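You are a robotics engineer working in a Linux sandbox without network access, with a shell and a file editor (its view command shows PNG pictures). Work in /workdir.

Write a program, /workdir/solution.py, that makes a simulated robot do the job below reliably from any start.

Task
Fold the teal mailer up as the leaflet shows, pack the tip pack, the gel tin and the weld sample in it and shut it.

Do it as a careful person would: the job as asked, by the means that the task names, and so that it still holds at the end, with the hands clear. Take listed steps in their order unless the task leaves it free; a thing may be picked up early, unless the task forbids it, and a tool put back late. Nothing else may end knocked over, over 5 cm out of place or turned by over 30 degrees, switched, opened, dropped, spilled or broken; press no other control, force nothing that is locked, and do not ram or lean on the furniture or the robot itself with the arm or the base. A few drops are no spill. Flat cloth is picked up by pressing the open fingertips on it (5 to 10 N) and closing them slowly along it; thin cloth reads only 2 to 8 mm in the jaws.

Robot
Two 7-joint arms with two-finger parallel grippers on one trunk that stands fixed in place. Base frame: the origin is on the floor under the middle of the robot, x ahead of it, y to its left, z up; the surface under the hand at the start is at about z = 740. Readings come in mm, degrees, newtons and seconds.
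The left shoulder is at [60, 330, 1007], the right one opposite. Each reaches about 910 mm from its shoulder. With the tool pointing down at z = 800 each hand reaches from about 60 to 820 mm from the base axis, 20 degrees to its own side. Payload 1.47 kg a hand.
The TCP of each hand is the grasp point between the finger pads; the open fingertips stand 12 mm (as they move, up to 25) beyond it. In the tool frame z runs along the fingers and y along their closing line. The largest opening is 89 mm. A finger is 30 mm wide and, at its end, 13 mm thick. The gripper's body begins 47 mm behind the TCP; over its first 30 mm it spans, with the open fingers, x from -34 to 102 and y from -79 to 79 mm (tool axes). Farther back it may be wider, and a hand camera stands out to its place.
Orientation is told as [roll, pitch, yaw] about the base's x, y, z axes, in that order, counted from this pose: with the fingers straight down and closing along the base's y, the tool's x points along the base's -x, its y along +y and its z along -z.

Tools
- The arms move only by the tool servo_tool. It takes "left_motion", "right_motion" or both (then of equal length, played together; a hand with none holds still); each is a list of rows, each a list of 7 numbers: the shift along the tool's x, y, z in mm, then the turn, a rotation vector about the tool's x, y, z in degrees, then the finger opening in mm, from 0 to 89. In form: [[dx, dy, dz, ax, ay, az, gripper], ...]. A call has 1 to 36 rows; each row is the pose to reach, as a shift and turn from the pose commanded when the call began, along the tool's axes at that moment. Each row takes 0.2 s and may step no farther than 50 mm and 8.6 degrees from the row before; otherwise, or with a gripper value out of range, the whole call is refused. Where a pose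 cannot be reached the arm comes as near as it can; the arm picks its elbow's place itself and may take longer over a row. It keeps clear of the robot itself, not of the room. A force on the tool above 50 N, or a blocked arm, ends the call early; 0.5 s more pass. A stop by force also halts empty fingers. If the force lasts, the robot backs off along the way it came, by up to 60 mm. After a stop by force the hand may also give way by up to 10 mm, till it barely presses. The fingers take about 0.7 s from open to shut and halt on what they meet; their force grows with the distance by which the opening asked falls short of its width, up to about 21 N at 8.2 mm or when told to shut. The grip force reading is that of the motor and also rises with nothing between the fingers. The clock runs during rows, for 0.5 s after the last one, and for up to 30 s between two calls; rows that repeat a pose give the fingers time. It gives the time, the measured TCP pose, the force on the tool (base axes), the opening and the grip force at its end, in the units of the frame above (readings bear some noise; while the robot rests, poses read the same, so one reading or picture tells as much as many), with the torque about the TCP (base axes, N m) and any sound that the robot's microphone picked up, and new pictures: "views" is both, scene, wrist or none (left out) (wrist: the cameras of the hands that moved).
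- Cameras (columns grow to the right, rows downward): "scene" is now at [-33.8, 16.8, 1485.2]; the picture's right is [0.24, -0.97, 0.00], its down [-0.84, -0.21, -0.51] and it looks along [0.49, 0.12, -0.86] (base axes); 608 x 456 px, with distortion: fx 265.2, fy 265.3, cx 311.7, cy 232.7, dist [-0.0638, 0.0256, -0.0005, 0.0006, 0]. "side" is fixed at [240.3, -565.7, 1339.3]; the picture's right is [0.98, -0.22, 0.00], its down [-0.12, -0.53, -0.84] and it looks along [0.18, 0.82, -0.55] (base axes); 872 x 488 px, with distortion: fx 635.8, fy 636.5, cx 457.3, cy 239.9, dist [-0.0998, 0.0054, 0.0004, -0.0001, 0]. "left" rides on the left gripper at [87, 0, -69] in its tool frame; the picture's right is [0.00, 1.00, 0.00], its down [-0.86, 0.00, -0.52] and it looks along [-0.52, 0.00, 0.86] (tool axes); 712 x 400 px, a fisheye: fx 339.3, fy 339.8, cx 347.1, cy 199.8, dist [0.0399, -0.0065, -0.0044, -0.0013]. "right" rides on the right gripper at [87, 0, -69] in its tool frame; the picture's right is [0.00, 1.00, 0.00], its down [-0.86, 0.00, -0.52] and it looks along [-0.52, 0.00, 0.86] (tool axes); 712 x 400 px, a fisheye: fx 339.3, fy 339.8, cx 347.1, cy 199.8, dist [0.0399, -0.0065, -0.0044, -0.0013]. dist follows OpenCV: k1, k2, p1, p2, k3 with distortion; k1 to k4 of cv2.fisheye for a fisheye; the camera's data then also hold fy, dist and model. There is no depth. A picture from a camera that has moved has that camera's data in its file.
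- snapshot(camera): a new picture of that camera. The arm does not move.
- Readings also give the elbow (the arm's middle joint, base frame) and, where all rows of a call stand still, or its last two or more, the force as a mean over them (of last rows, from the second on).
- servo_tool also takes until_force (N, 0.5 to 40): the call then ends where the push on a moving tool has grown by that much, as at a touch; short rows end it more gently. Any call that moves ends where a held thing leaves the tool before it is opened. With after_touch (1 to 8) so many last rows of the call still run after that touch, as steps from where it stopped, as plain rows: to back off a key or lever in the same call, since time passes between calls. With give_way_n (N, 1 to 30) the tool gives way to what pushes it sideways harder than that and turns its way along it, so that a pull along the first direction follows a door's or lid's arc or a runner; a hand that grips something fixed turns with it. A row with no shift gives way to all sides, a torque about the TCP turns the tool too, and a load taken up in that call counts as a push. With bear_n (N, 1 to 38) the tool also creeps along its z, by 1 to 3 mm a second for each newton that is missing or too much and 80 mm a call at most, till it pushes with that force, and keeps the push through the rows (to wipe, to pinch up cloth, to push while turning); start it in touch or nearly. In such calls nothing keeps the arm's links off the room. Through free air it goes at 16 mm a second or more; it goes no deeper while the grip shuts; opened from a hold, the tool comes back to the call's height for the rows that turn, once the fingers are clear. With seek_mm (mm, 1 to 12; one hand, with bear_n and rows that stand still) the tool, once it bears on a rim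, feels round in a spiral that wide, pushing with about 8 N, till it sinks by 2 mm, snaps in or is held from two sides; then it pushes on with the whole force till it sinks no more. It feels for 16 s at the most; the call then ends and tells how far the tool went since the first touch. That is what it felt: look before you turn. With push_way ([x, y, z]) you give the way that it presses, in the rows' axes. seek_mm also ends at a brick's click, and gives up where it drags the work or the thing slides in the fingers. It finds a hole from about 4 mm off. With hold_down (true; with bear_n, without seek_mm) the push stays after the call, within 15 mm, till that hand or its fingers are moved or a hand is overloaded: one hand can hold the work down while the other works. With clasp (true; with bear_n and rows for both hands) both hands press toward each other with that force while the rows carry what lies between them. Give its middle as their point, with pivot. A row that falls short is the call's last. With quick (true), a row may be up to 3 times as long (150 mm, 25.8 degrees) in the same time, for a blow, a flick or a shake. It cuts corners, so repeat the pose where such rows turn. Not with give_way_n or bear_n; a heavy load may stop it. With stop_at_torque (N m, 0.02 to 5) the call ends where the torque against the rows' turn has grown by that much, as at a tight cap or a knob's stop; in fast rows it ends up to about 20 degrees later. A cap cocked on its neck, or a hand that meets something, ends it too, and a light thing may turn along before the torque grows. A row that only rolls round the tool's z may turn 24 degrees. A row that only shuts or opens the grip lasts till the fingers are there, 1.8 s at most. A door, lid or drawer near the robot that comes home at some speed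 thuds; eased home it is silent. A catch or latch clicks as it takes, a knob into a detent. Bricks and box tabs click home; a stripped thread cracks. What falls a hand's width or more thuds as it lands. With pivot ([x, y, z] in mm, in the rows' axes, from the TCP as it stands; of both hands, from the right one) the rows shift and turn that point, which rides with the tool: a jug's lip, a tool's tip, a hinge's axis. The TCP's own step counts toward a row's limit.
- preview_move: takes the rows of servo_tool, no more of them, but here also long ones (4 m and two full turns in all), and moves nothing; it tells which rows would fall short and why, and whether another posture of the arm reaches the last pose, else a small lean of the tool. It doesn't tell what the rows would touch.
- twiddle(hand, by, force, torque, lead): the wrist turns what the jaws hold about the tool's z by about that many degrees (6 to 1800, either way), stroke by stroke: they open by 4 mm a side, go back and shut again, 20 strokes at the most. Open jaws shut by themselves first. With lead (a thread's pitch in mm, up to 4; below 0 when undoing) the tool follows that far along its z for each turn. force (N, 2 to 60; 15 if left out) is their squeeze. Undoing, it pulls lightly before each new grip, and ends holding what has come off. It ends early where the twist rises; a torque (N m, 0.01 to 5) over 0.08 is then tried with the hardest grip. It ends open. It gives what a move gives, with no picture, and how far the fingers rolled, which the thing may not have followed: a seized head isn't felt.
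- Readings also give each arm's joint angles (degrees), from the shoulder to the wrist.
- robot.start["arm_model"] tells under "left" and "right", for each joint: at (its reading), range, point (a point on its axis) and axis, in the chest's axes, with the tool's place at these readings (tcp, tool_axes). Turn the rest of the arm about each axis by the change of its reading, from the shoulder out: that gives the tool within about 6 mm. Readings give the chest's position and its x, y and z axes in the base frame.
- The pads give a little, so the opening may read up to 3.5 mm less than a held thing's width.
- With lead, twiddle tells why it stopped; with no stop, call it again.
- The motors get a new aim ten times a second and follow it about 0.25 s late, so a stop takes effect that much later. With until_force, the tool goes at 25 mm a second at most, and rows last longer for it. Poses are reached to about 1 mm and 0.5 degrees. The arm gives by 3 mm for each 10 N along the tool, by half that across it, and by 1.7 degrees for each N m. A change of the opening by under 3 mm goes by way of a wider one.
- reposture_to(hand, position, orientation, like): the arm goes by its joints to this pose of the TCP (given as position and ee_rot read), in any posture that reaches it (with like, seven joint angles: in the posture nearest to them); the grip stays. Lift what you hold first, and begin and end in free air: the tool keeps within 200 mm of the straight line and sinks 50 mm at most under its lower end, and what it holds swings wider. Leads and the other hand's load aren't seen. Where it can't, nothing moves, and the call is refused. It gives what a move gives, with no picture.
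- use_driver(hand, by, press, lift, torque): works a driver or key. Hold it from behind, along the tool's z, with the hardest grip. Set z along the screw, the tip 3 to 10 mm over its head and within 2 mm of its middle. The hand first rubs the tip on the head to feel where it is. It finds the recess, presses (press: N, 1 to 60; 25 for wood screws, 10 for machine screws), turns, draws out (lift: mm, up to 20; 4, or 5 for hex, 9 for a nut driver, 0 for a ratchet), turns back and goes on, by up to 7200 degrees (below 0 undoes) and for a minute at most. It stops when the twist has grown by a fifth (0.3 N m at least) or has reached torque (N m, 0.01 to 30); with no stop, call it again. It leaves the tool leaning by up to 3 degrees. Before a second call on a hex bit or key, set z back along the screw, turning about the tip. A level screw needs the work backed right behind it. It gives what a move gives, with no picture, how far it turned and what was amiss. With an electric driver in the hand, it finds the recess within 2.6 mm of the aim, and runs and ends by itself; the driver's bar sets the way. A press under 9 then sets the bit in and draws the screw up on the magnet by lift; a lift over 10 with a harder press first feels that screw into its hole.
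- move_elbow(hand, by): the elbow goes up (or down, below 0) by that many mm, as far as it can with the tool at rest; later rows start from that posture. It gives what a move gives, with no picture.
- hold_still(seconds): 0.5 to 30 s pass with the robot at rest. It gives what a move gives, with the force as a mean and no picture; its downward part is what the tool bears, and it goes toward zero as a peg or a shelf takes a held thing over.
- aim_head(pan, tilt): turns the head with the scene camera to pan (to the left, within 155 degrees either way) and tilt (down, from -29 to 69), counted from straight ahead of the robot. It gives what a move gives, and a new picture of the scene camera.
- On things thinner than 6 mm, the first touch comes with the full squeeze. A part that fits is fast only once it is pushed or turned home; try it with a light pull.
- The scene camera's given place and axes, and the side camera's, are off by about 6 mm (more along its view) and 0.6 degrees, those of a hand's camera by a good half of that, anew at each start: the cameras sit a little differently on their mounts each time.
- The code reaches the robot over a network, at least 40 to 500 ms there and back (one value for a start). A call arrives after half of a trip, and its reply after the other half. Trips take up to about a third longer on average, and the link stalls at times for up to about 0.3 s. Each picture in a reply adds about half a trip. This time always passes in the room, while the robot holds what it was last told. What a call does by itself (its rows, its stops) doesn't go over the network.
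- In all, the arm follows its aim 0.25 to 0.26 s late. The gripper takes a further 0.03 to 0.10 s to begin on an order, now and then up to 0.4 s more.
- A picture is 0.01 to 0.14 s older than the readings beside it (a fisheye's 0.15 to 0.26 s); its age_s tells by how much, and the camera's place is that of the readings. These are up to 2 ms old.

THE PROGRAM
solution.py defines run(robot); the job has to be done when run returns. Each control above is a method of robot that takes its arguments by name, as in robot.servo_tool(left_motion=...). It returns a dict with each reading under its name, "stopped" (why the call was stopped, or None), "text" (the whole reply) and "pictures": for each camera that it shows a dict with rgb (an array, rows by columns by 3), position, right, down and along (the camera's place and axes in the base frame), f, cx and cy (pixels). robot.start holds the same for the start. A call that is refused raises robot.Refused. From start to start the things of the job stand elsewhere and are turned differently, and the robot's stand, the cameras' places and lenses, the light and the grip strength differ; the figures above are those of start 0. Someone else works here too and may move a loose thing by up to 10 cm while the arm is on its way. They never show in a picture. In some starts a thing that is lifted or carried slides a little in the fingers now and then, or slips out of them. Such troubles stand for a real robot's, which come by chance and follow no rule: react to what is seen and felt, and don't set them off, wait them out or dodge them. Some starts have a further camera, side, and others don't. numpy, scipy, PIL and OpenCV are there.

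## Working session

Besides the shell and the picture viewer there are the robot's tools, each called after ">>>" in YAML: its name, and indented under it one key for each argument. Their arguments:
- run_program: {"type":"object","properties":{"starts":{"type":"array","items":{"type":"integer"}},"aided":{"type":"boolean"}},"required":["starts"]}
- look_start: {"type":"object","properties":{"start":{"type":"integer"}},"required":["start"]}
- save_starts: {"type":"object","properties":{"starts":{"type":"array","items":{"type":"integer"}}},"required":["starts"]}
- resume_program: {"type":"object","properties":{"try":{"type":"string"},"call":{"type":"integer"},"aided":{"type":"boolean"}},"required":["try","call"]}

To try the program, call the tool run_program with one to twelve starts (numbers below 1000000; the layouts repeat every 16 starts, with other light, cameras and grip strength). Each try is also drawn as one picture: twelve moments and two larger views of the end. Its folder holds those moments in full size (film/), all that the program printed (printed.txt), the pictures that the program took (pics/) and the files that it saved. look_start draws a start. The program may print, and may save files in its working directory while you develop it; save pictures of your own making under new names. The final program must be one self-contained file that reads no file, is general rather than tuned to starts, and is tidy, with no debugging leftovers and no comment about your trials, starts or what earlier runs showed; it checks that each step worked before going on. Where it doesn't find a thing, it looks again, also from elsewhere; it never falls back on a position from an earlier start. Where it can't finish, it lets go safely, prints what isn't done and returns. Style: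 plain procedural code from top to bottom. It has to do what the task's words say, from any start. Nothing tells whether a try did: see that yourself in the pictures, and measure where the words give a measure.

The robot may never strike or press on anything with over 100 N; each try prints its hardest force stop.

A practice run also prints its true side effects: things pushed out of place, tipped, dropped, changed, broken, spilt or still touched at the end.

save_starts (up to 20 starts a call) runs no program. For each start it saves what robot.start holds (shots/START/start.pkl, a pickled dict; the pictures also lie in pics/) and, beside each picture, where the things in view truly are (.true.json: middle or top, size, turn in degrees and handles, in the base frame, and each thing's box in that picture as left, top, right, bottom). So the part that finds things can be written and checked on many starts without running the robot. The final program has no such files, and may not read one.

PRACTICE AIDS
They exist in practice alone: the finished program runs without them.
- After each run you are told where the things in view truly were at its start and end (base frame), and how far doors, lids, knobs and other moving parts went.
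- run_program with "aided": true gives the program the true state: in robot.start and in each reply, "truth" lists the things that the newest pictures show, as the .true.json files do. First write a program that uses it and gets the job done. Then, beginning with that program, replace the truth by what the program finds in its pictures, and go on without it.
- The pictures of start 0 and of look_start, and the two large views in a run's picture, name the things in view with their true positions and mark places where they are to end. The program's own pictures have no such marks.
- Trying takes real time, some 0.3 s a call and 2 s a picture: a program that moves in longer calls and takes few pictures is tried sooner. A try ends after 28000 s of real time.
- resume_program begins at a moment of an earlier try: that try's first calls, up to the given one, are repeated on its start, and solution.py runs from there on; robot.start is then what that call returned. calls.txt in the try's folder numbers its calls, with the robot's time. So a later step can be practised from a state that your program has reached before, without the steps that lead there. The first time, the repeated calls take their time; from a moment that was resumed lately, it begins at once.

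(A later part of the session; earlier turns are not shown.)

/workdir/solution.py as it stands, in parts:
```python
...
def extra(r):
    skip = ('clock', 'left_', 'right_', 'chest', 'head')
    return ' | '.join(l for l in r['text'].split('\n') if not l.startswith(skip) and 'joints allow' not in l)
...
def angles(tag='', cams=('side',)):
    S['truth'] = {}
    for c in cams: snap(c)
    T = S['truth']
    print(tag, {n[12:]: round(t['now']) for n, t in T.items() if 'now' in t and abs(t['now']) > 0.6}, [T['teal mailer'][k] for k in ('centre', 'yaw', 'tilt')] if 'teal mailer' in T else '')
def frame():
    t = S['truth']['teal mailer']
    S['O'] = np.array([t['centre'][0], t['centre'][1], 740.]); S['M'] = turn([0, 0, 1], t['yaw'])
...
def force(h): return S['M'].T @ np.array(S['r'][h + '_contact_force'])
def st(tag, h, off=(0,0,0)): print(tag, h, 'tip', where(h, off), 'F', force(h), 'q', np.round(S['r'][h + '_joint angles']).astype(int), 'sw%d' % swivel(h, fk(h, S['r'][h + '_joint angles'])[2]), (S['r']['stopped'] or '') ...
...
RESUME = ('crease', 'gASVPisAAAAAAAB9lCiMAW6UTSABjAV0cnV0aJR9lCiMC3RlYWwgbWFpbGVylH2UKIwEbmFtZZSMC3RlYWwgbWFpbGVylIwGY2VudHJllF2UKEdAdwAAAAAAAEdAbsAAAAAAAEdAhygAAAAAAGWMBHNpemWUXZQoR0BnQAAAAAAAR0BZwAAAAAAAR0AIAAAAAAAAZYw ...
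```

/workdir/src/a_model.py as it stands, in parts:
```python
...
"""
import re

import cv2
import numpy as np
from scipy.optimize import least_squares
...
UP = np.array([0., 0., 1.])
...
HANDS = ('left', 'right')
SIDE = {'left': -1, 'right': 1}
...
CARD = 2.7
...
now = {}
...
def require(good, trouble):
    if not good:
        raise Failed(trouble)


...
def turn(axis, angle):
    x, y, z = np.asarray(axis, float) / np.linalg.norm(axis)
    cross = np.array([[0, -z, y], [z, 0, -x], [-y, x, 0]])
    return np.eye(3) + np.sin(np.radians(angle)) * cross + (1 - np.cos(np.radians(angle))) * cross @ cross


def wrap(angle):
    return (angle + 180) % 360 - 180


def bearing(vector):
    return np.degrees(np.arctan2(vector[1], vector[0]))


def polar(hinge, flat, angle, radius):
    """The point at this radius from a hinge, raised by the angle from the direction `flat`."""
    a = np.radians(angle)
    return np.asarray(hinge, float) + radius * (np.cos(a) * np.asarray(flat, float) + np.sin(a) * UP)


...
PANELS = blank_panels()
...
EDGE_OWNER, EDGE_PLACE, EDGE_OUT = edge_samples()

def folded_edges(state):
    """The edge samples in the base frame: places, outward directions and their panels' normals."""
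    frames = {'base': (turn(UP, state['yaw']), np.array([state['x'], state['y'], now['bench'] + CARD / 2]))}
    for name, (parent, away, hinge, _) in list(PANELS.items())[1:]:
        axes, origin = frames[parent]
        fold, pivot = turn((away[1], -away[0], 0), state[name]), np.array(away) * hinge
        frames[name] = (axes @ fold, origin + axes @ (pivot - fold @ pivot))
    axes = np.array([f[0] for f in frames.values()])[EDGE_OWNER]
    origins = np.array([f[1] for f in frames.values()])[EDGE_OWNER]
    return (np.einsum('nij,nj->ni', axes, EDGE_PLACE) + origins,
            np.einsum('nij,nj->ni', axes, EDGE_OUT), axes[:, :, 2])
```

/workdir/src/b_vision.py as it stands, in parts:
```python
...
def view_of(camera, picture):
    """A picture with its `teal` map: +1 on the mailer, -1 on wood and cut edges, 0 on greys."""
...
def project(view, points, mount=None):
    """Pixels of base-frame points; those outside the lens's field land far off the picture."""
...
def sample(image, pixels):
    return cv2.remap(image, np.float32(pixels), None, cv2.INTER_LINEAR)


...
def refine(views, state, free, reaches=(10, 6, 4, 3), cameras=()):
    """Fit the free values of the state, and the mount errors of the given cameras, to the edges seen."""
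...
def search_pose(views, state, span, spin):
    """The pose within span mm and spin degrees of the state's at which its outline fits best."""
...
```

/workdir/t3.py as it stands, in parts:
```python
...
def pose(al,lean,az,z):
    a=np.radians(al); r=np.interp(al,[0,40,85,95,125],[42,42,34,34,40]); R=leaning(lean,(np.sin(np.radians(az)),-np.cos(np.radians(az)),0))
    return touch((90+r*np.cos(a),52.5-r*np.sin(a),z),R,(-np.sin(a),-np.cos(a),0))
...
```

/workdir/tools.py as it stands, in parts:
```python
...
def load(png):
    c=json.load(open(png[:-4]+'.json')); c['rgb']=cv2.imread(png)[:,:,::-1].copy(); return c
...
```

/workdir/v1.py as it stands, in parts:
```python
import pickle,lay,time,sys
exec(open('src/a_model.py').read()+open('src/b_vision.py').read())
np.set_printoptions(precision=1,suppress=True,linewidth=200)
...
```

View /workdir/tmp/a.png

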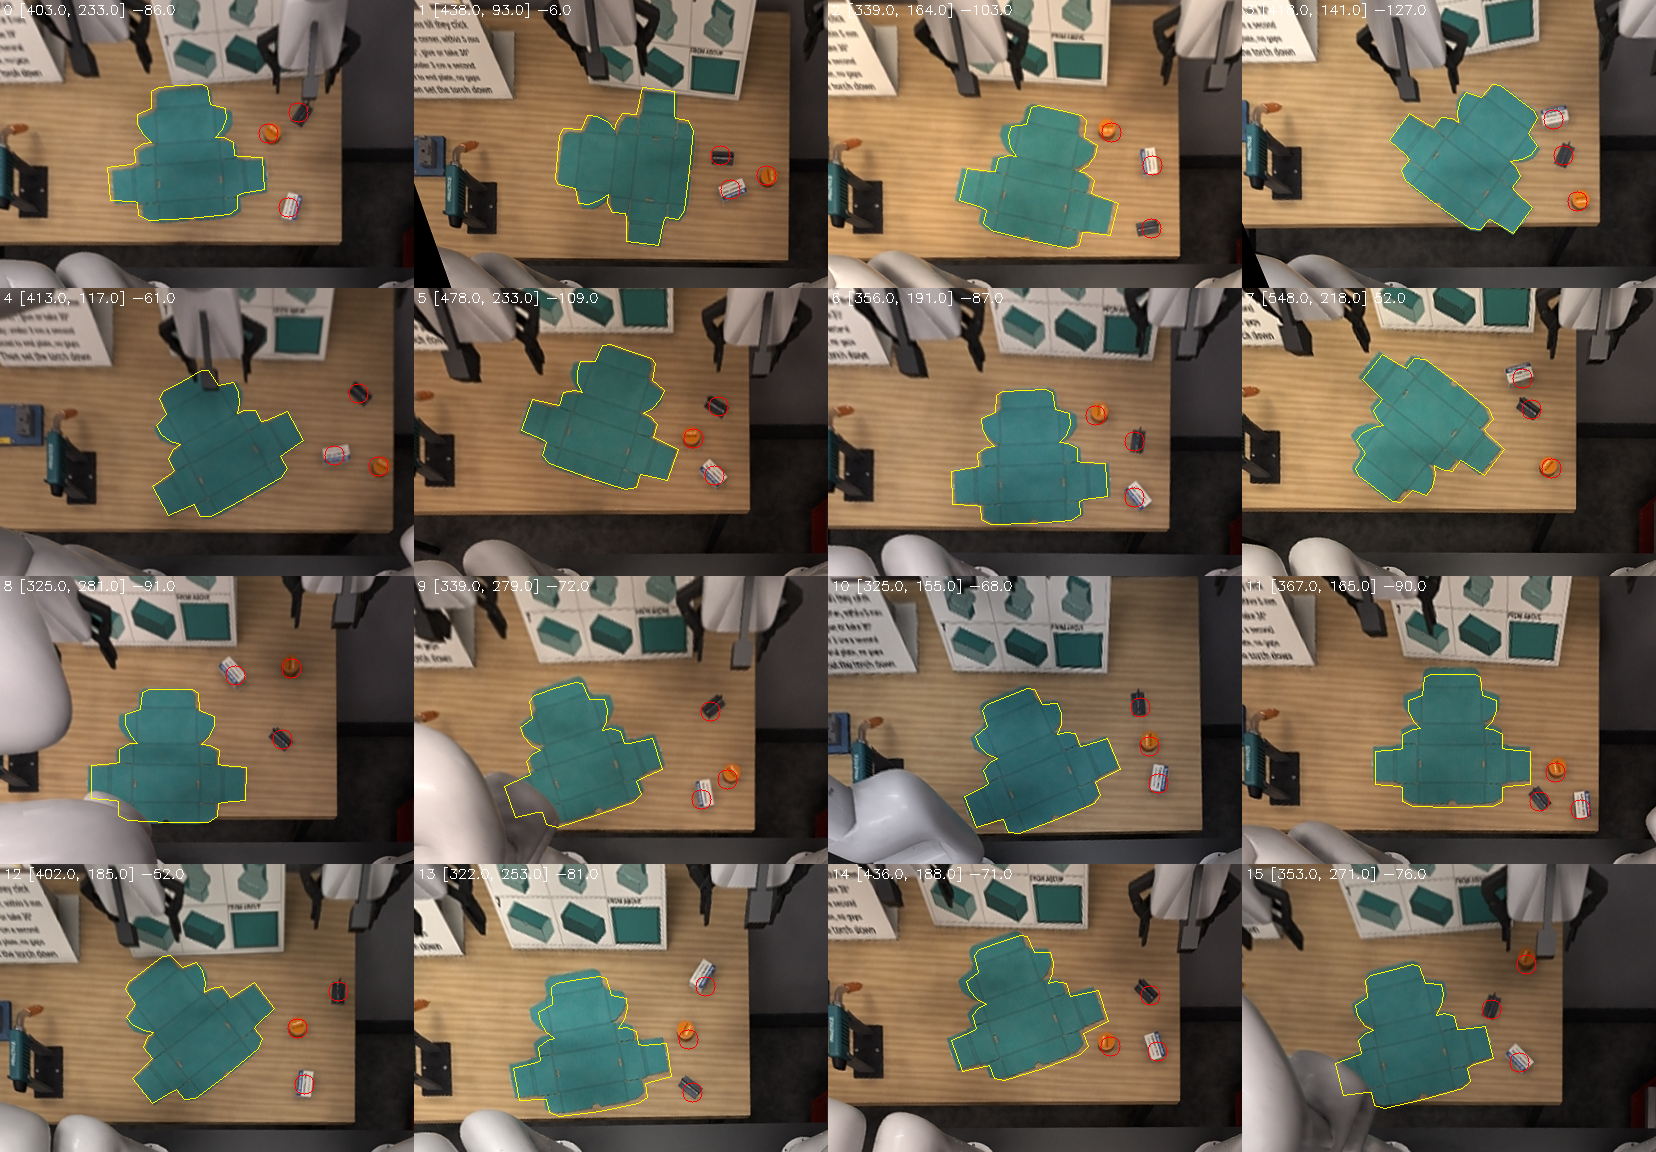

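View /workdir/runs/052_start0/film.png

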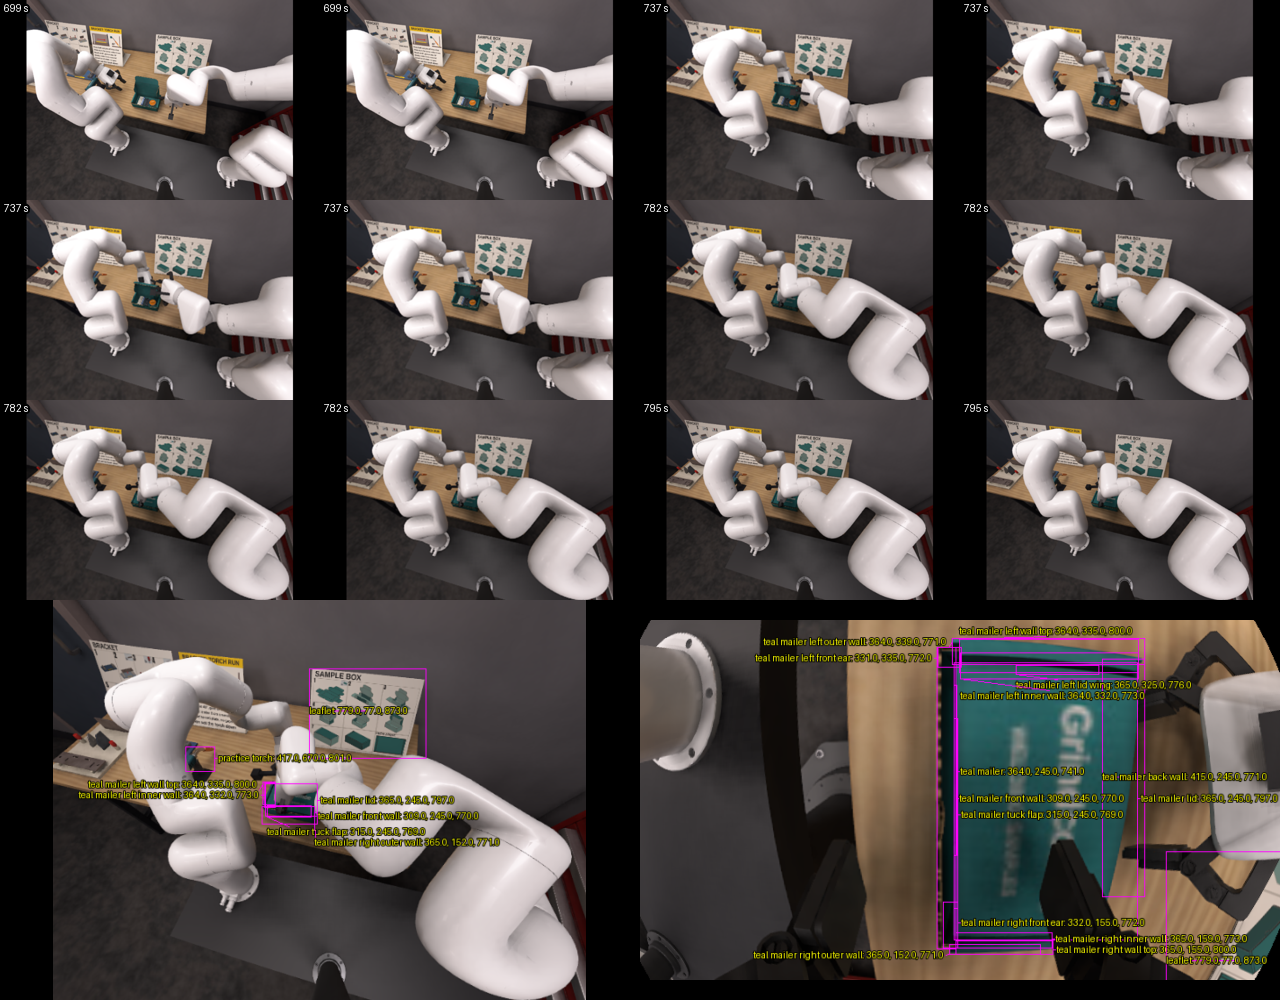

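```bash
cd /workdir && python3 - <<'EOF'
s=open('src/a_model.py').read()
s=s.replace("import re\n\n","import re\nfrom collections import namedtuple\n\n")
s=s.replace('''def folded_edges(state):
    """The edge samples in the base frame: places, outward directions and their panels' normals."""
    frames = {'base': (turn(UP, state['yaw']), np.array([state['x'], state['y'], now['bench'] + CARD / 2]))}
    for name, (parent, away, hinge, _) in list(PANELS.items())[1:]:
        axes, origin = frames[parent]
        fold, pivot = turn((away[1], -away[0], 0), state[name]), np.array(away) * hinge
        frames[name] = (axes @ fold, origin + axes @ (pivot - fold @ pivot))
    axes = np.array([f[0] for f in frames.values()])[EDGE_OWNER]
    origins = np.array([f[1] for f in frames.values()])[EDGE_OWNER]
''','''def panel_frames(state):
    """For each panel, the axes and origin that take it from the flat blank to the base frame."""
    frames = {'base': (turn(UP, state['yaw']), np.array([state['x'], state['y'], now['bench'] + CARD / 2]))}
    for name, (parent, away, hinge, _) in list(PANELS.items())[1:]:
        axes, origin = frames[parent]
        fold, pivot = turn((away[1], -away[0], 0), state[name]), np.array(away) * hinge
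        frames[name] = (axes @ fold, origin + axes @ (pivot - fold @ pivot))
    return [np.array(part) for part in zip(*frames.values())]


def folded_edges(state):
    """The edge samples in the base frame: places, outward directions and their panels' normals."""
    axes, origins = (part[EDGE_OWNER] for part in panel_frames(state))
''')
open('src/a_model.py','w').write(s)
EOF
cat > src/c_arms.py <<'EOF'
# ---------------------------------------------------------------- arms

Pose = namedtuple('Pose', 'tcp axes opening')
FINGERS_DOWN = np.diag([-1., 1., -1.])


def note(reply):
    now['reply'] = reply
    now['clicks'] += len(re.findall('heard.*click', reply['text']))
    return reply


def wait(seconds):
    note(now['robot'].hold_still(seconds=seconds))


def measured(hand):
    turned = Rotation.from_euler('xyz', now['reply'][hand + '_ee_rot'], degrees=True).as_matrix()
    return Pose(np.array(now['reply'][hand + '_position']), turned @ FINGERS_DOWN, now[hand].opening)


def force_on(hand):
    """The force on the tool in the mailer's axes."""
    return box_axes().T @ now['reply'][hand + '_contact_force']


def gap(hand):
    return now['reply'][hand + '_grip_width']


def turn_between(a, b):
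    return Rotation.from_matrix(a.axes.T @ b.axes).as_rotvec(degrees=True)


def play(ways, step=40., spin=8., **options):
    """Take the hands through their lists of poses together, in rows of at most step mm and spin degrees."""
    rows = {hand: [now[hand]] for hand in ways}
    for goals in zip(*ways.values()):
        legs = [(rows[hand][-1], goal) for hand, goal in zip(ways, goals)]
        count = max(max(np.linalg.norm(b.tcp - a.tcp) / step, np.linalg.norm(turn_between(a, b)) / spin) for a, b in legs)
        count = max(1, int(np.ceil(count - 1e-6)))
        for hand, (a, b) in zip(ways, legs):
            for t in np.arange(1, count + 1) / count:
                turned = Rotation.from_rotvec(t * turn_between(a, b), degrees=True).as_matrix()
                rows[hand].append(Pose(a.tcp + t * (b.tcp - a.tcp), a.axes @ turned, a.opening + t * (b.opening - a.opening)))
    for first in range(1, len(rows[hand]), 36):
        parts = {hand: rows[hand][first:first + 36] for hand in ways}
        motions = {hand + '_motion': [[*(now[hand].axes.T @ (row.tcp - now[hand].tcp)).tolist(),
                                       *turn_between(now[hand], row).tolist(), float(np.clip(row.opening, 0, 89))]
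                                      for row in part] for hand, part in parts.items()}
        reply = note(now['robot'].servo_tool(**motions, **options))
        stop, short = reply['stopped'], 'out of reach' in reply['text']
        for hand, part in parts.items():
            now[hand] = part[-1]
            if stop or short:
                now[hand] = measured(hand)
                miss = np.linalg.norm(now[hand].tcp - part[-1].tcp) + np.linalg.norm(turn_between(now[hand], part[-1]))
                require(stop or miss < 12, f'the {hand} hand cannot reach its place')
        if stop and 'held thing' in stop:
            row = int(re.search(r'row (\d+)', stop).group(1))
            return play({hand: rows[hand][min(first + row, len(rows[hand]) - 1):] for hand in ways}, 48, 8.4, **options)
        if stop:
            require('as much as was asked' in stop, stop)
            return True
    return False


def move(hand, *poses, **options):
    """Move one hand through the poses; tells whether an `until_force` touch ended the move."""
    return play({hand: poses}, **options)


def grip(hand, *openings):
    move(hand, *(now[hand]._replace(opening=opening) for opening in openings))


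def shifted(pose, shift, opening=None):
    """The pose moved along the mailer's axes."""
    return Pose(pose.tcp + box_axes() @ shift, pose.axes, pose.opening if opening is None else opening)


def nudge(hand, *shifts, **options):
    return move(hand, *(shifted(now[hand], shift) for shift in shifts), **options)


def settle(hand):
    """Take out what the arm misses of its commanded place."""
    goal = now[hand].tcp
    for _ in range(3):
        miss = goal - measured(hand).tcp
        if np.linalg.norm(miss) < 0.6:
            break
        move(hand, now[hand]._replace(tcp=now[hand].tcp + miss))


def bear(hand, force, tolerance=2.):
    """Lower or raise the hand till it presses down with this force."""
    stiffness = 3.5
    for _ in range(5):
        before = force_on(hand)[2]
        if abs(force - before) < tolerance:
            break
        sink = np.clip((force - before) / stiffness, -5, 4)
        nudge(hand, (0, 0, -sink))
        if min(before, force_on(hand)[2]) > 2 and abs(sink) > 0.8:
            stiffness = np.clip((force_on(hand)[2] - before) / sink, 1.2, 6)


def shoulder(hand):
    return np.array([60., -330. * SIDE[hand], 1007.])


def upright(heading):
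    """Fingers down, with the camera's side toward this bearing."""
    return turn(UP, heading + 180) @ FINGERS_DOWN


def tilt_to(fingers):
    """The shortest turn from straight down to this direction."""
    axis = np.cross(-UP, fingers) + [1e-12, 0, 0]
    return turn(axis, np.degrees(np.arctan2(np.linalg.norm(axis), -fingers[2])))


def headings(hand, pose):
    """Bearings of the wrist from the shoulder and of the camera's side, at most half a turn apart."""
    arm = bearing(pose.tcp - 247 * pose.axes[:, 2] - shoulder(hand))
    return arm, arm + wrap(bearing(tilt_to(pose.axes[:, 2]).T @ pose.axes[:, 0]) - arm)


def raised(pose, height):
    return pose._replace(tcp=np.maximum(pose.tcp, [-np.inf, -np.inf, now['bench'] + height]))


def travel(hand, goal, over=0.):
    """Go up to a height over the bench, across and down, turning the way that the wrist allows."""
    a, b = raised(now[hand], over), raised(goal, over)
    first, last = headings(hand, a)[1], headings(hand, b)[1]
    way = []
    for t in np.linspace(0, 1, int(abs(last - first) // 45) + 2)[1:-1]:
        axes = tilt_to((1 - t) * a.axes[:, 2] + t * b.axes[:, 2]) @ upright(first + t * (last - first))
        way.append(Pose(a.tcp + t * (b.tcp - a.tcp), axes, a.opening + t * (b.opening - a.opening)))
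    move(hand, a, *way, b, goal)


def arm_at(hand, joints):
    """The TCP, the tool's axes and the joints' places at these joint angles."""
    start = now['robot'].start
    model, axes, origin, places = now['arms'][hand], np.transpose(start['chest axes']), np.array(start['chest position']), []
    for axis, point, reading, angle in zip(model['axis'], model['point'], model['at'], joints):
        places.append(origin + axes @ point)
        axes = axes @ turn(axis, angle - reading)
        origin = places[-1] - axes @ point
    return origin + axes @ model['tcp'], axes @ np.transpose(model['tool_axes']), places


def joints_for(hand, pose, elbow):
    """Joint angles that reach the pose with the elbow up and swung outward by `elbow` degrees."""
    def misfit(joints):
        tcp, axes, places = arm_at(hand, joints)
        reach, upper_arm = places[5] - places[0], places[3] - places[0]
        side = np.cross(UP, reach)
        swing = np.degrees(np.arctan2(upper_arm @ side, upper_arm @ np.cross(reach, side) / np.linalg.norm(reach)))
        return np.r_[tcp - pose.tcp, 3 * turn_between(pose, Pose(tcp, axes, 0)), 0.1 * (swing + SIDE[hand] * elbow)]

    arm, camera = headings(hand, pose)
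    low, high = np.transpose(now['arms'][hand]['range'])
    guess = np.clip([SIDE[hand] * arm, 15, 0, 120, 0, 45, SIDE[hand] * (arm - camera)], low + 3, high - 3)
    joints = least_squares(misfit, guess, bounds=(low + 2, high - 2), max_nfev=40).x
    twin = np.r_[wrap(joints[0] + 180), -joints[1], wrap(joints[2] + 180), joints[3:]]
    return min(joints, twin, key=lambda option: max(abs(option[0]), abs(option[2])))


def hover(hand, goal, over=290., elbow=None):
    """Rise, swing the arm into a good posture above the goal and come down to it."""
    elbow = {'left': 5, 'right': 25}[hand] if elbow is None else elbow
    start, above = raised(now[hand], over), raised(goal, over)
    move(hand, start, start._replace(opening=goal.opening))
    try:
        note(now['robot'].reposture_to(
            hand=hand, position=above.tcp.tolist(), like=joints_for(hand, above, elbow).tolist(),
            orientation=Rotation.from_matrix(above.axes @ FINGERS_DOWN).as_euler('xyz', degrees=True).tolist()))
        now[hand] = measured(hand)
        require(not now['reply']['stopped'], now['reply']['stopped'])
    except now['robot'].Refused:
        pass
    travel(hand, goal, over)


def park(hand):
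    """Put the hand high up at its own side, with its camera looking across the bench."""
    place = [400., 130. - 330. * SIDE[hand], now['bench'] + 340]
    hover(hand, Pose(np.array(place), upright(-90 * SIDE[hand]), 89), elbow=20)


# ---------------------------------------------------------------- poses in the mailer's frame

def box_axes():
    return turn(UP, now['mailer']['yaw'])


def to_base(point):
    return np.array([now['mailer']['x'], now['mailer']['y'], now['bench']]) + box_axes() @ point


def to_box(point):
    return box_axes().T @ (point - to_base((0, 0, 0)))


def leaning(toward_u, toward_v, camera):
    """Tool axes with the wrist leaning by these angles and the camera on the given side."""
    z = -np.array([np.tan(np.radians(toward_u)), np.tan(np.radians(toward_v)), 1])
    z /= np.linalg.norm(z)
    y = np.cross(z, camera)
    y /= np.linalg.norm(y)
    return box_axes() @ np.column_stack([np.cross(y, z), y, z])


def tip_reach(opening):
    """How far the fingertips stand beyond the TCP."""
    return np.sqrt(55 ** 2 - (opening / 2 - 8.1) ** 2) - 29.7


def tips_at(point, axes, opening=0., offset=(0, 0, 0)):
    """The pose that puts the middle of the fingertips, or a place offset from it in tool axes, at the point."""
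    return Pose(to_base(point) - axes @ np.add(offset, [0, 0, tip_reach(opening)]), axes, opening)


def pad_at(point, axes, opening, side, along=0.):
    """The pose that puts the pad's end of the finger on the given side at the point."""
    return tips_at(point, axes, opening, (along, np.sign(axes[:, 1] @ box_axes() @ side) * opening / 2, 0))


def push_at(point, axes, way):
    """The pose in which the shut fingertips, pushing along `way`, touch a panel whose middle plane is at the point."""
    x, y, _ = abs(axes.T @ box_axes() @ way)
    return tips_at(point - np.multiply(way, 15 * x + 7 * y + CARD / 2), axes)


def face(hinge, flat, angle, radius):
    """A point on the outer face of a panel that is folded up by the angle."""
    return polar(polar(hinge, flat, angle, radius), flat, angle - 90, CARD / 2)


EOF
cat > src/d_survey.py <<'EOF'
# ---------------------------------------------------------------- survey and placing

CELL = 3.
CELLS = np.stack(np.meshgrid(np.arange(120., 900, CELL), np.arange(-480., 780, CELL), [0.]), -1)[:, :, 0]
BLANK_MIDDLE = np.array([0., 30., 0.])


def take_views(*cameras):
    wait(0.5)
    return [view_of(camera, now['robot'].snapshot(camera=camera)['pictures'][camera]) for camera in cameras]


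def from_above(view, layer, height=0.):
    """A layer of the view, laid onto the grid of cells at this height over the bench."""
    return sample(view[layer], project(view, CELLS + (now['bench'] + height) * UP))


def find_blank(views):
    """The flat blank's state, searched for around the largest teal patch on the bench."""
    teal = np.uint8(sum(from_above(view, 'teal') for view in views) > 0.7)
    count, labels, stats, _ = cv2.connectedComponentsWithStats(cv2.erode(teal, np.ones((9, 9))))
    require(count > 1, 'the mailer is not to be seen')
    x, y, _ = CELLS[labels == 1 + stats[1:, cv2.CC_STAT_AREA].argmax()].mean(0)
    state = search_pose(views, dict.fromkeys(PANELS, 0.) | {'x': x, 'y': y, 'yaw': 0.}, 100, 180)
    return refine(views, state, POSE, (16, 10, 6))


def feel_bench():
    """Measure the bench's height by touching the blank."""
    middle = to_base(BLANK_MIDDLE)
    hover('left', Pose(middle + 70 * UP, upright(0), 0))
    require(nudge('left', (0, 0, -90), step=2.5, until_force=4), 'the bench is not to be felt')
    now['bench'] = measured('left').tcp[2] - tip_reach(0) - CARD
    nudge('left', (0, 0, 60))


def survey():
    """Find the blank, and learn from it how the cameras sit on their mounts."""
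    for hand in HANDS:
        park(hand)
    views = take_views('scene', *HANDS)
    now['mailer'] = find_blank(views)
    feel_bench()
    for hand in HANDS:
        s = SIDE[hand]
        for heading, back, height in ((0, 20, 130), (10 * s, 80, 250), (120 * s, -20, 250)):
            place = to_base(BLANK_MIDDLE) + turn(UP, heading) @ [back, 0, height]
            hover(hand, Pose(place, upright(heading), 89))
            views += take_views(hand)
        park(hand)
    now['mailer'] = refine(views, now['mailer'], POSE, (16, 10, 6, 4, 3), ('scene', *HANDS))
    now['views'] = views


def drag_stroke(shift, angle):
    """Slide the flat blank under the fingertips of both hands, turning it about its middle."""
    middle = to_base(BLANK_MIDDLE)

    def poses(t, height):
        spun = turn(UP, (t - 0.5) * angle)
        ways = {}
        for hand, s in SIDE.items():
            axes = spun @ turn((1, 0, 0), 12 * s) @ upright(0)
            tips = middle + t * shift + spun @ [0, -100 * s, CARD + 1.3 + height]
            ways[hand] = Pose(tips - tip_reach(0) * axes[:, 2], axes, 0)
        return ways

    def both(stages, **options):
        play({hand: [poses(*stage)[hand] for stage in stages] for hand in HANDS}, **options)

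    both([(0, 20)])
    both([(0, 3), (0, -3)], step=3)
    both([(t, -3) for t in (0.2, 0.4, 0.6, 0.8, 1)], step=8, spin=3)
    both([(1, 20), (1, 130)])


EOF
cat > dev/p.py <<'EOF'

# ======== development patch
import pickle, sys, time, builtins
np.set_printoptions(precision=1, suppress=True, linewidth=220)
_LOG = open('log.txt', 'w', buffering=1)
def _say(*a): _LOG.write(' '.join(str(x) for x in a) + '\n')
def print(*a): _say('PRINT', *a); builtins.print(*a)
_D = {'truth': {}, 'seen': {}, 'n': 0, 't0': time.time()}
def _truth(reply):
    for t in reply.get('truth') or []: _D['truth'][t['name']] = t
def _true_state():
    T = _D['truth']
    if 'teal mailer' not in T: return None
    m = T['teal mailer']
    return {n: T.get('teal mailer ' + n, {}).get('now', 0.) for n in PANELS} | dict(x=m['centre'][0], y=m['centre'][1], yaw=m['yaw'], tilt=m['tilt'])
def _changes():
    s = _true_state() or {}; out = []
    for k, v in s.items():
        if abs(v - _D['seen'].get(k, 0)) > 1.2: _D['seen'][k] = v; out.append('%s:%d' % (k, round(v)))
    return ', '.join(out)
_note = note
def note(reply): _truth(reply); return _note(reply)
def _caller():
    f = sys._getframe(2); names = []
    while f and f.f_code.co_name != 'run':
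        if f.f_code.co_name not in ('move', 'play', 'wrapped', '<lambda>', 'nudge', 'grip', '_play', 'both', 'repeat'): names.append(f.f_code.co_name)
        f = f.f_back
    return '<'.join(names[:2])
_play = play
def play(ways, *a, **k):
    try: return _play(ways, *a, **k)
    finally:
        r = now['reply']; extra = ' | '.join(l for l in r['text'].split('\n') if not l.startswith(('clock', 'left_', 'right_', 'chest', 'head')) and 'joints allow' not in l and l.strip())
        for h in ways:
            p = measured(h); q = np.round(r[h + '_joint angles']).astype(int); tip = p.tcp + p.axes[:, 2] * tip_reach(p.opening)
            lim = np.array(now['arms'][h]['range']); near = min((q - lim[:, 0]).min(), (lim[:, 1] - q).min()) < 6
            _say('%.0f' % r['clock'], _caller(), h[0], np.round(to_box(tip)).astype(int), 'F', np.round(force_on(h)).astype(int), 'g', gap(h), 'e%.1f' % np.linalg.norm(p.tcp - now[h].tcp), _changes(), ('LIM %s' % q) if near else '', extra[:200])
_hover = hover
def hover(hand, *a, **k):
    _hover(hand, *a, **k); _say('  posture', hand, np.round(now['reply'][hand + '_joint angles']).astype(int))
def take_views(*cameras):
    wait(.5); pics = {}
    for c in cameras:
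        r = now['robot'].snapshot(camera=c); _truth(r); pics[c] = r['pictures'][c]
    _D['n'] += 1; name = 'v%04d_%s' % (now['reply']['clock'], _caller().replace('<', '-'))
    pickle.dump(dict(pics={c: dict(p, rgb=cv2.imencode('.png', p['rgb'])[1]) for c, p in pics.items()}, true=_true_state(), truth=_D['truth'], belief=dict(now['mailer']), mount=now['mount'], bench=now['bench'],
                     hands={h: tuple(measured(h)) for h in HANDS}, args=_D.get('args')), open(name + '.pkl', 'wb'))
    return [view_of(c, p) for c, p in pics.items()]
def _error():
    t, m = _true_state(), now['mailer']
    return '' if t is None else 'err %s %s' % (np.array([m['x'] - t['x'], m['y'] - t['y'], wrap(m['yaw'] - t['yaw'])]), {n: round(m[n] - t[n]) for n in PANELS if abs(m[n] - t[n]) > 6})
def _checkpoint(name):
    wait(.5); keep = {k: tuple(v) if k in HANDS else v for k, v in now.items() if k not in ('robot', 'reply', 'views')}
    pickle.dump(dict(keep, clock=now['reply']['clock'], truth=_D['truth']), open('cp_%s.pkl' % name, 'wb')); _say('== checkpoint', name, now['reply']['clock'], 'real %.0f' % (time.time() - _D['t0']), _error())
def _stage(f):
    def wrapped(*a):
        name = '_'.join([f.__name__] + [str(x).replace(' ', '') for x in a])
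        if _D.get('done'): return
        if 'RESUME' in globals() and not _D.get('resumed'):
            if name == RESUME[0]:
                import base64; d = pickle.loads(base64.b64decode(RESUME[1])); _D['truth'] = d.pop('truth'); now.update(d); _D['resumed'] = True
                for h in HANDS: now[h] = Pose(*now[h])
            return
        f(*a); _checkpoint(name)
        if name == globals().get('UNTIL'): _D['done'] = True
    return wrapped
EOF
cat > dev/x1.py <<'EOF'
def run(robot):
    now.update(robot=robot, reply=robot.start, clicks=0, bench=740., arms=robot.start['arm_model'], mailer={'x': 0., 'y': 0., 'yaw': 0.}, mount={c: np.zeros(6) for c in ('scene', *HANDS)})
    for hand in HANDS:
        now[hand] = Pose(None, None, min(89., gap(hand))); now[hand] = measured(hand)
    _say('t0', _D['t0'])
    survey(); _say('bench', now['bench'], _error(), now['mount']); _checkpoint('survey')
    for hand, s in SIDE.items(): hover(hand, Pose(to_base(BLANK_MIDDLE) + [0, -130 * s, 150], turn((1, 0, 0), 12 * s) @ upright(0), 0))
    for shift, angle in (((-15, 30, 0), 0), ((0, 0, 0), -20)):
        a = to_base(BLANK_MIDDLE); y = now['mailer']['yaw']; drag_stroke(np.array(shift), angle)
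        now['mailer'] = refine(take_views(*HANDS), dict(now['mailer'], **{k: v for k, v in _true_state().items() if k in POSE}), POSE); _say('moved', to_base(BLANK_MIDDLE) - a, now['mailer']['yaw'] - y, _error())
    _say('t1', time.time())
EOF
cat > mk <<'EOF'
#!/bin/bash
cd /workdir; cat src/*.py "${@/#/dev/}" > solution.py; python3 -m py_compile solution.py
EOF
chmod +x mk; ./mk p.py x1.py; python3 -c "
import pickle; st=pickle.load(open('shots/0/start.pkl','rb')); print(st['arm_model']['left'])"; grep -h "out of reach\|passed its limit" runs/*/log.txt runs/*/printed.txt | cut -c1-330 | tail -5
```

```text
{'at': [55.49, -24.36, -39.46, 123.78, -15.68, 76.01, -157.5], 'range': [[-175.0, 175.0], [-116.0, 118.0], [-175.0, 175.0], [-3.0, 181.0], [-175.0, 175.0], [-95.0, 178.0], [-175.0, 175.0]], 'point': [[60.0, 330.0, 0.0], [60.0, 330.0, 0.0], [-8.5, 429.6, 266.9], [39.9, 418.1, 283.6], [371.7, 303.3, 273.2], [371.7, 303.3, 273.2], [441.9, 274.2, 176.2]], 'axis': [[0.0, 0.0, -1.0], [0.824, 0.5666, 0.0], [0.2337, -0.3399, -0.911], [0.3081, 0.9145, -0.2622], [-0.8965, 0.3713, 0.2418], [0.3827, 0.9239, 0.0], [0.0, 0.0, 1.0]], 'slides': [False, False, False, False, False, False, False], 'tcp': [441.9, 274.2, 26.4], 'tool_axes': [[-1.0, 0.0, 0.0], [0.0, 1.0, 0.0], [0.0, 0.0, -1.0]]}
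  !! right err 140.6 10.0 right hand out of reach, approached as far as the arm can: row 12 (row 12: the arm would meet the other arm; short by 14.0 mm and 3.0 degrees) | right joints allow a turn about the tool's z of: [210.0, -30.0]
  !! right err 59.0 2.9 right hand out of reach, approached as far as the arm can: row 7 (row 7: joint 1 at its end (1 is at the shoulder); short by 19.0 mm and 3.0 degrees) | right joints allow a turn about the tool's z of: [280.0, -60.0]
  !! left err 32.0 1.8 left hand out of reach, approached as far as the arm can: row 4 (row 4: the arm would meet the robot's body; short by 10.0 mm and 2.0 degrees) | left joints allow a turn about the tool's z of: [350.0, 0.0]
  !! right err 17.6 0.3 right hand out of reach, approached as far as the arm can: row 6 (row 6: joint 1 at its end (1 is at the shoulder); short by 18.0 mm and 1.0 degrees)
  !! right err 46.3 1.6 right hand out of reach, approached as far as the arm can: row 8 (row 8: the arm would meet the other arm; short by 8.0 mm and 0.0 degrees)
```

```bash
cd /workdir && python3 - <<'EOF'
s=open('src/d_survey.py').read()
s=s.replace('''        for heading, back, height in ((0, 20, 130), (10 * s, 80, 250), (120 * s, -20, 250)):
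            place = to_base(BLANK_MIDDLE) + turn(UP, heading) @ [back, 0, height]
            hover(hand, Pose(place, upright(heading), 89))
''','''        for heading, place in ((0, (20, -60 * s, 130)), (0, (70, -110 * s, 250)), (100 * s, (0, -80 * s, 250))):
            hover(hand, Pose(to_base(BLANK_MIDDLE) + place, turn((1, 0, 0), 20 * s) @ upright(heading), 89))
''')
open('src/d_survey.py','w').write(s)
EOF
./mk p.py x1.py
```

```text
(no output)
```

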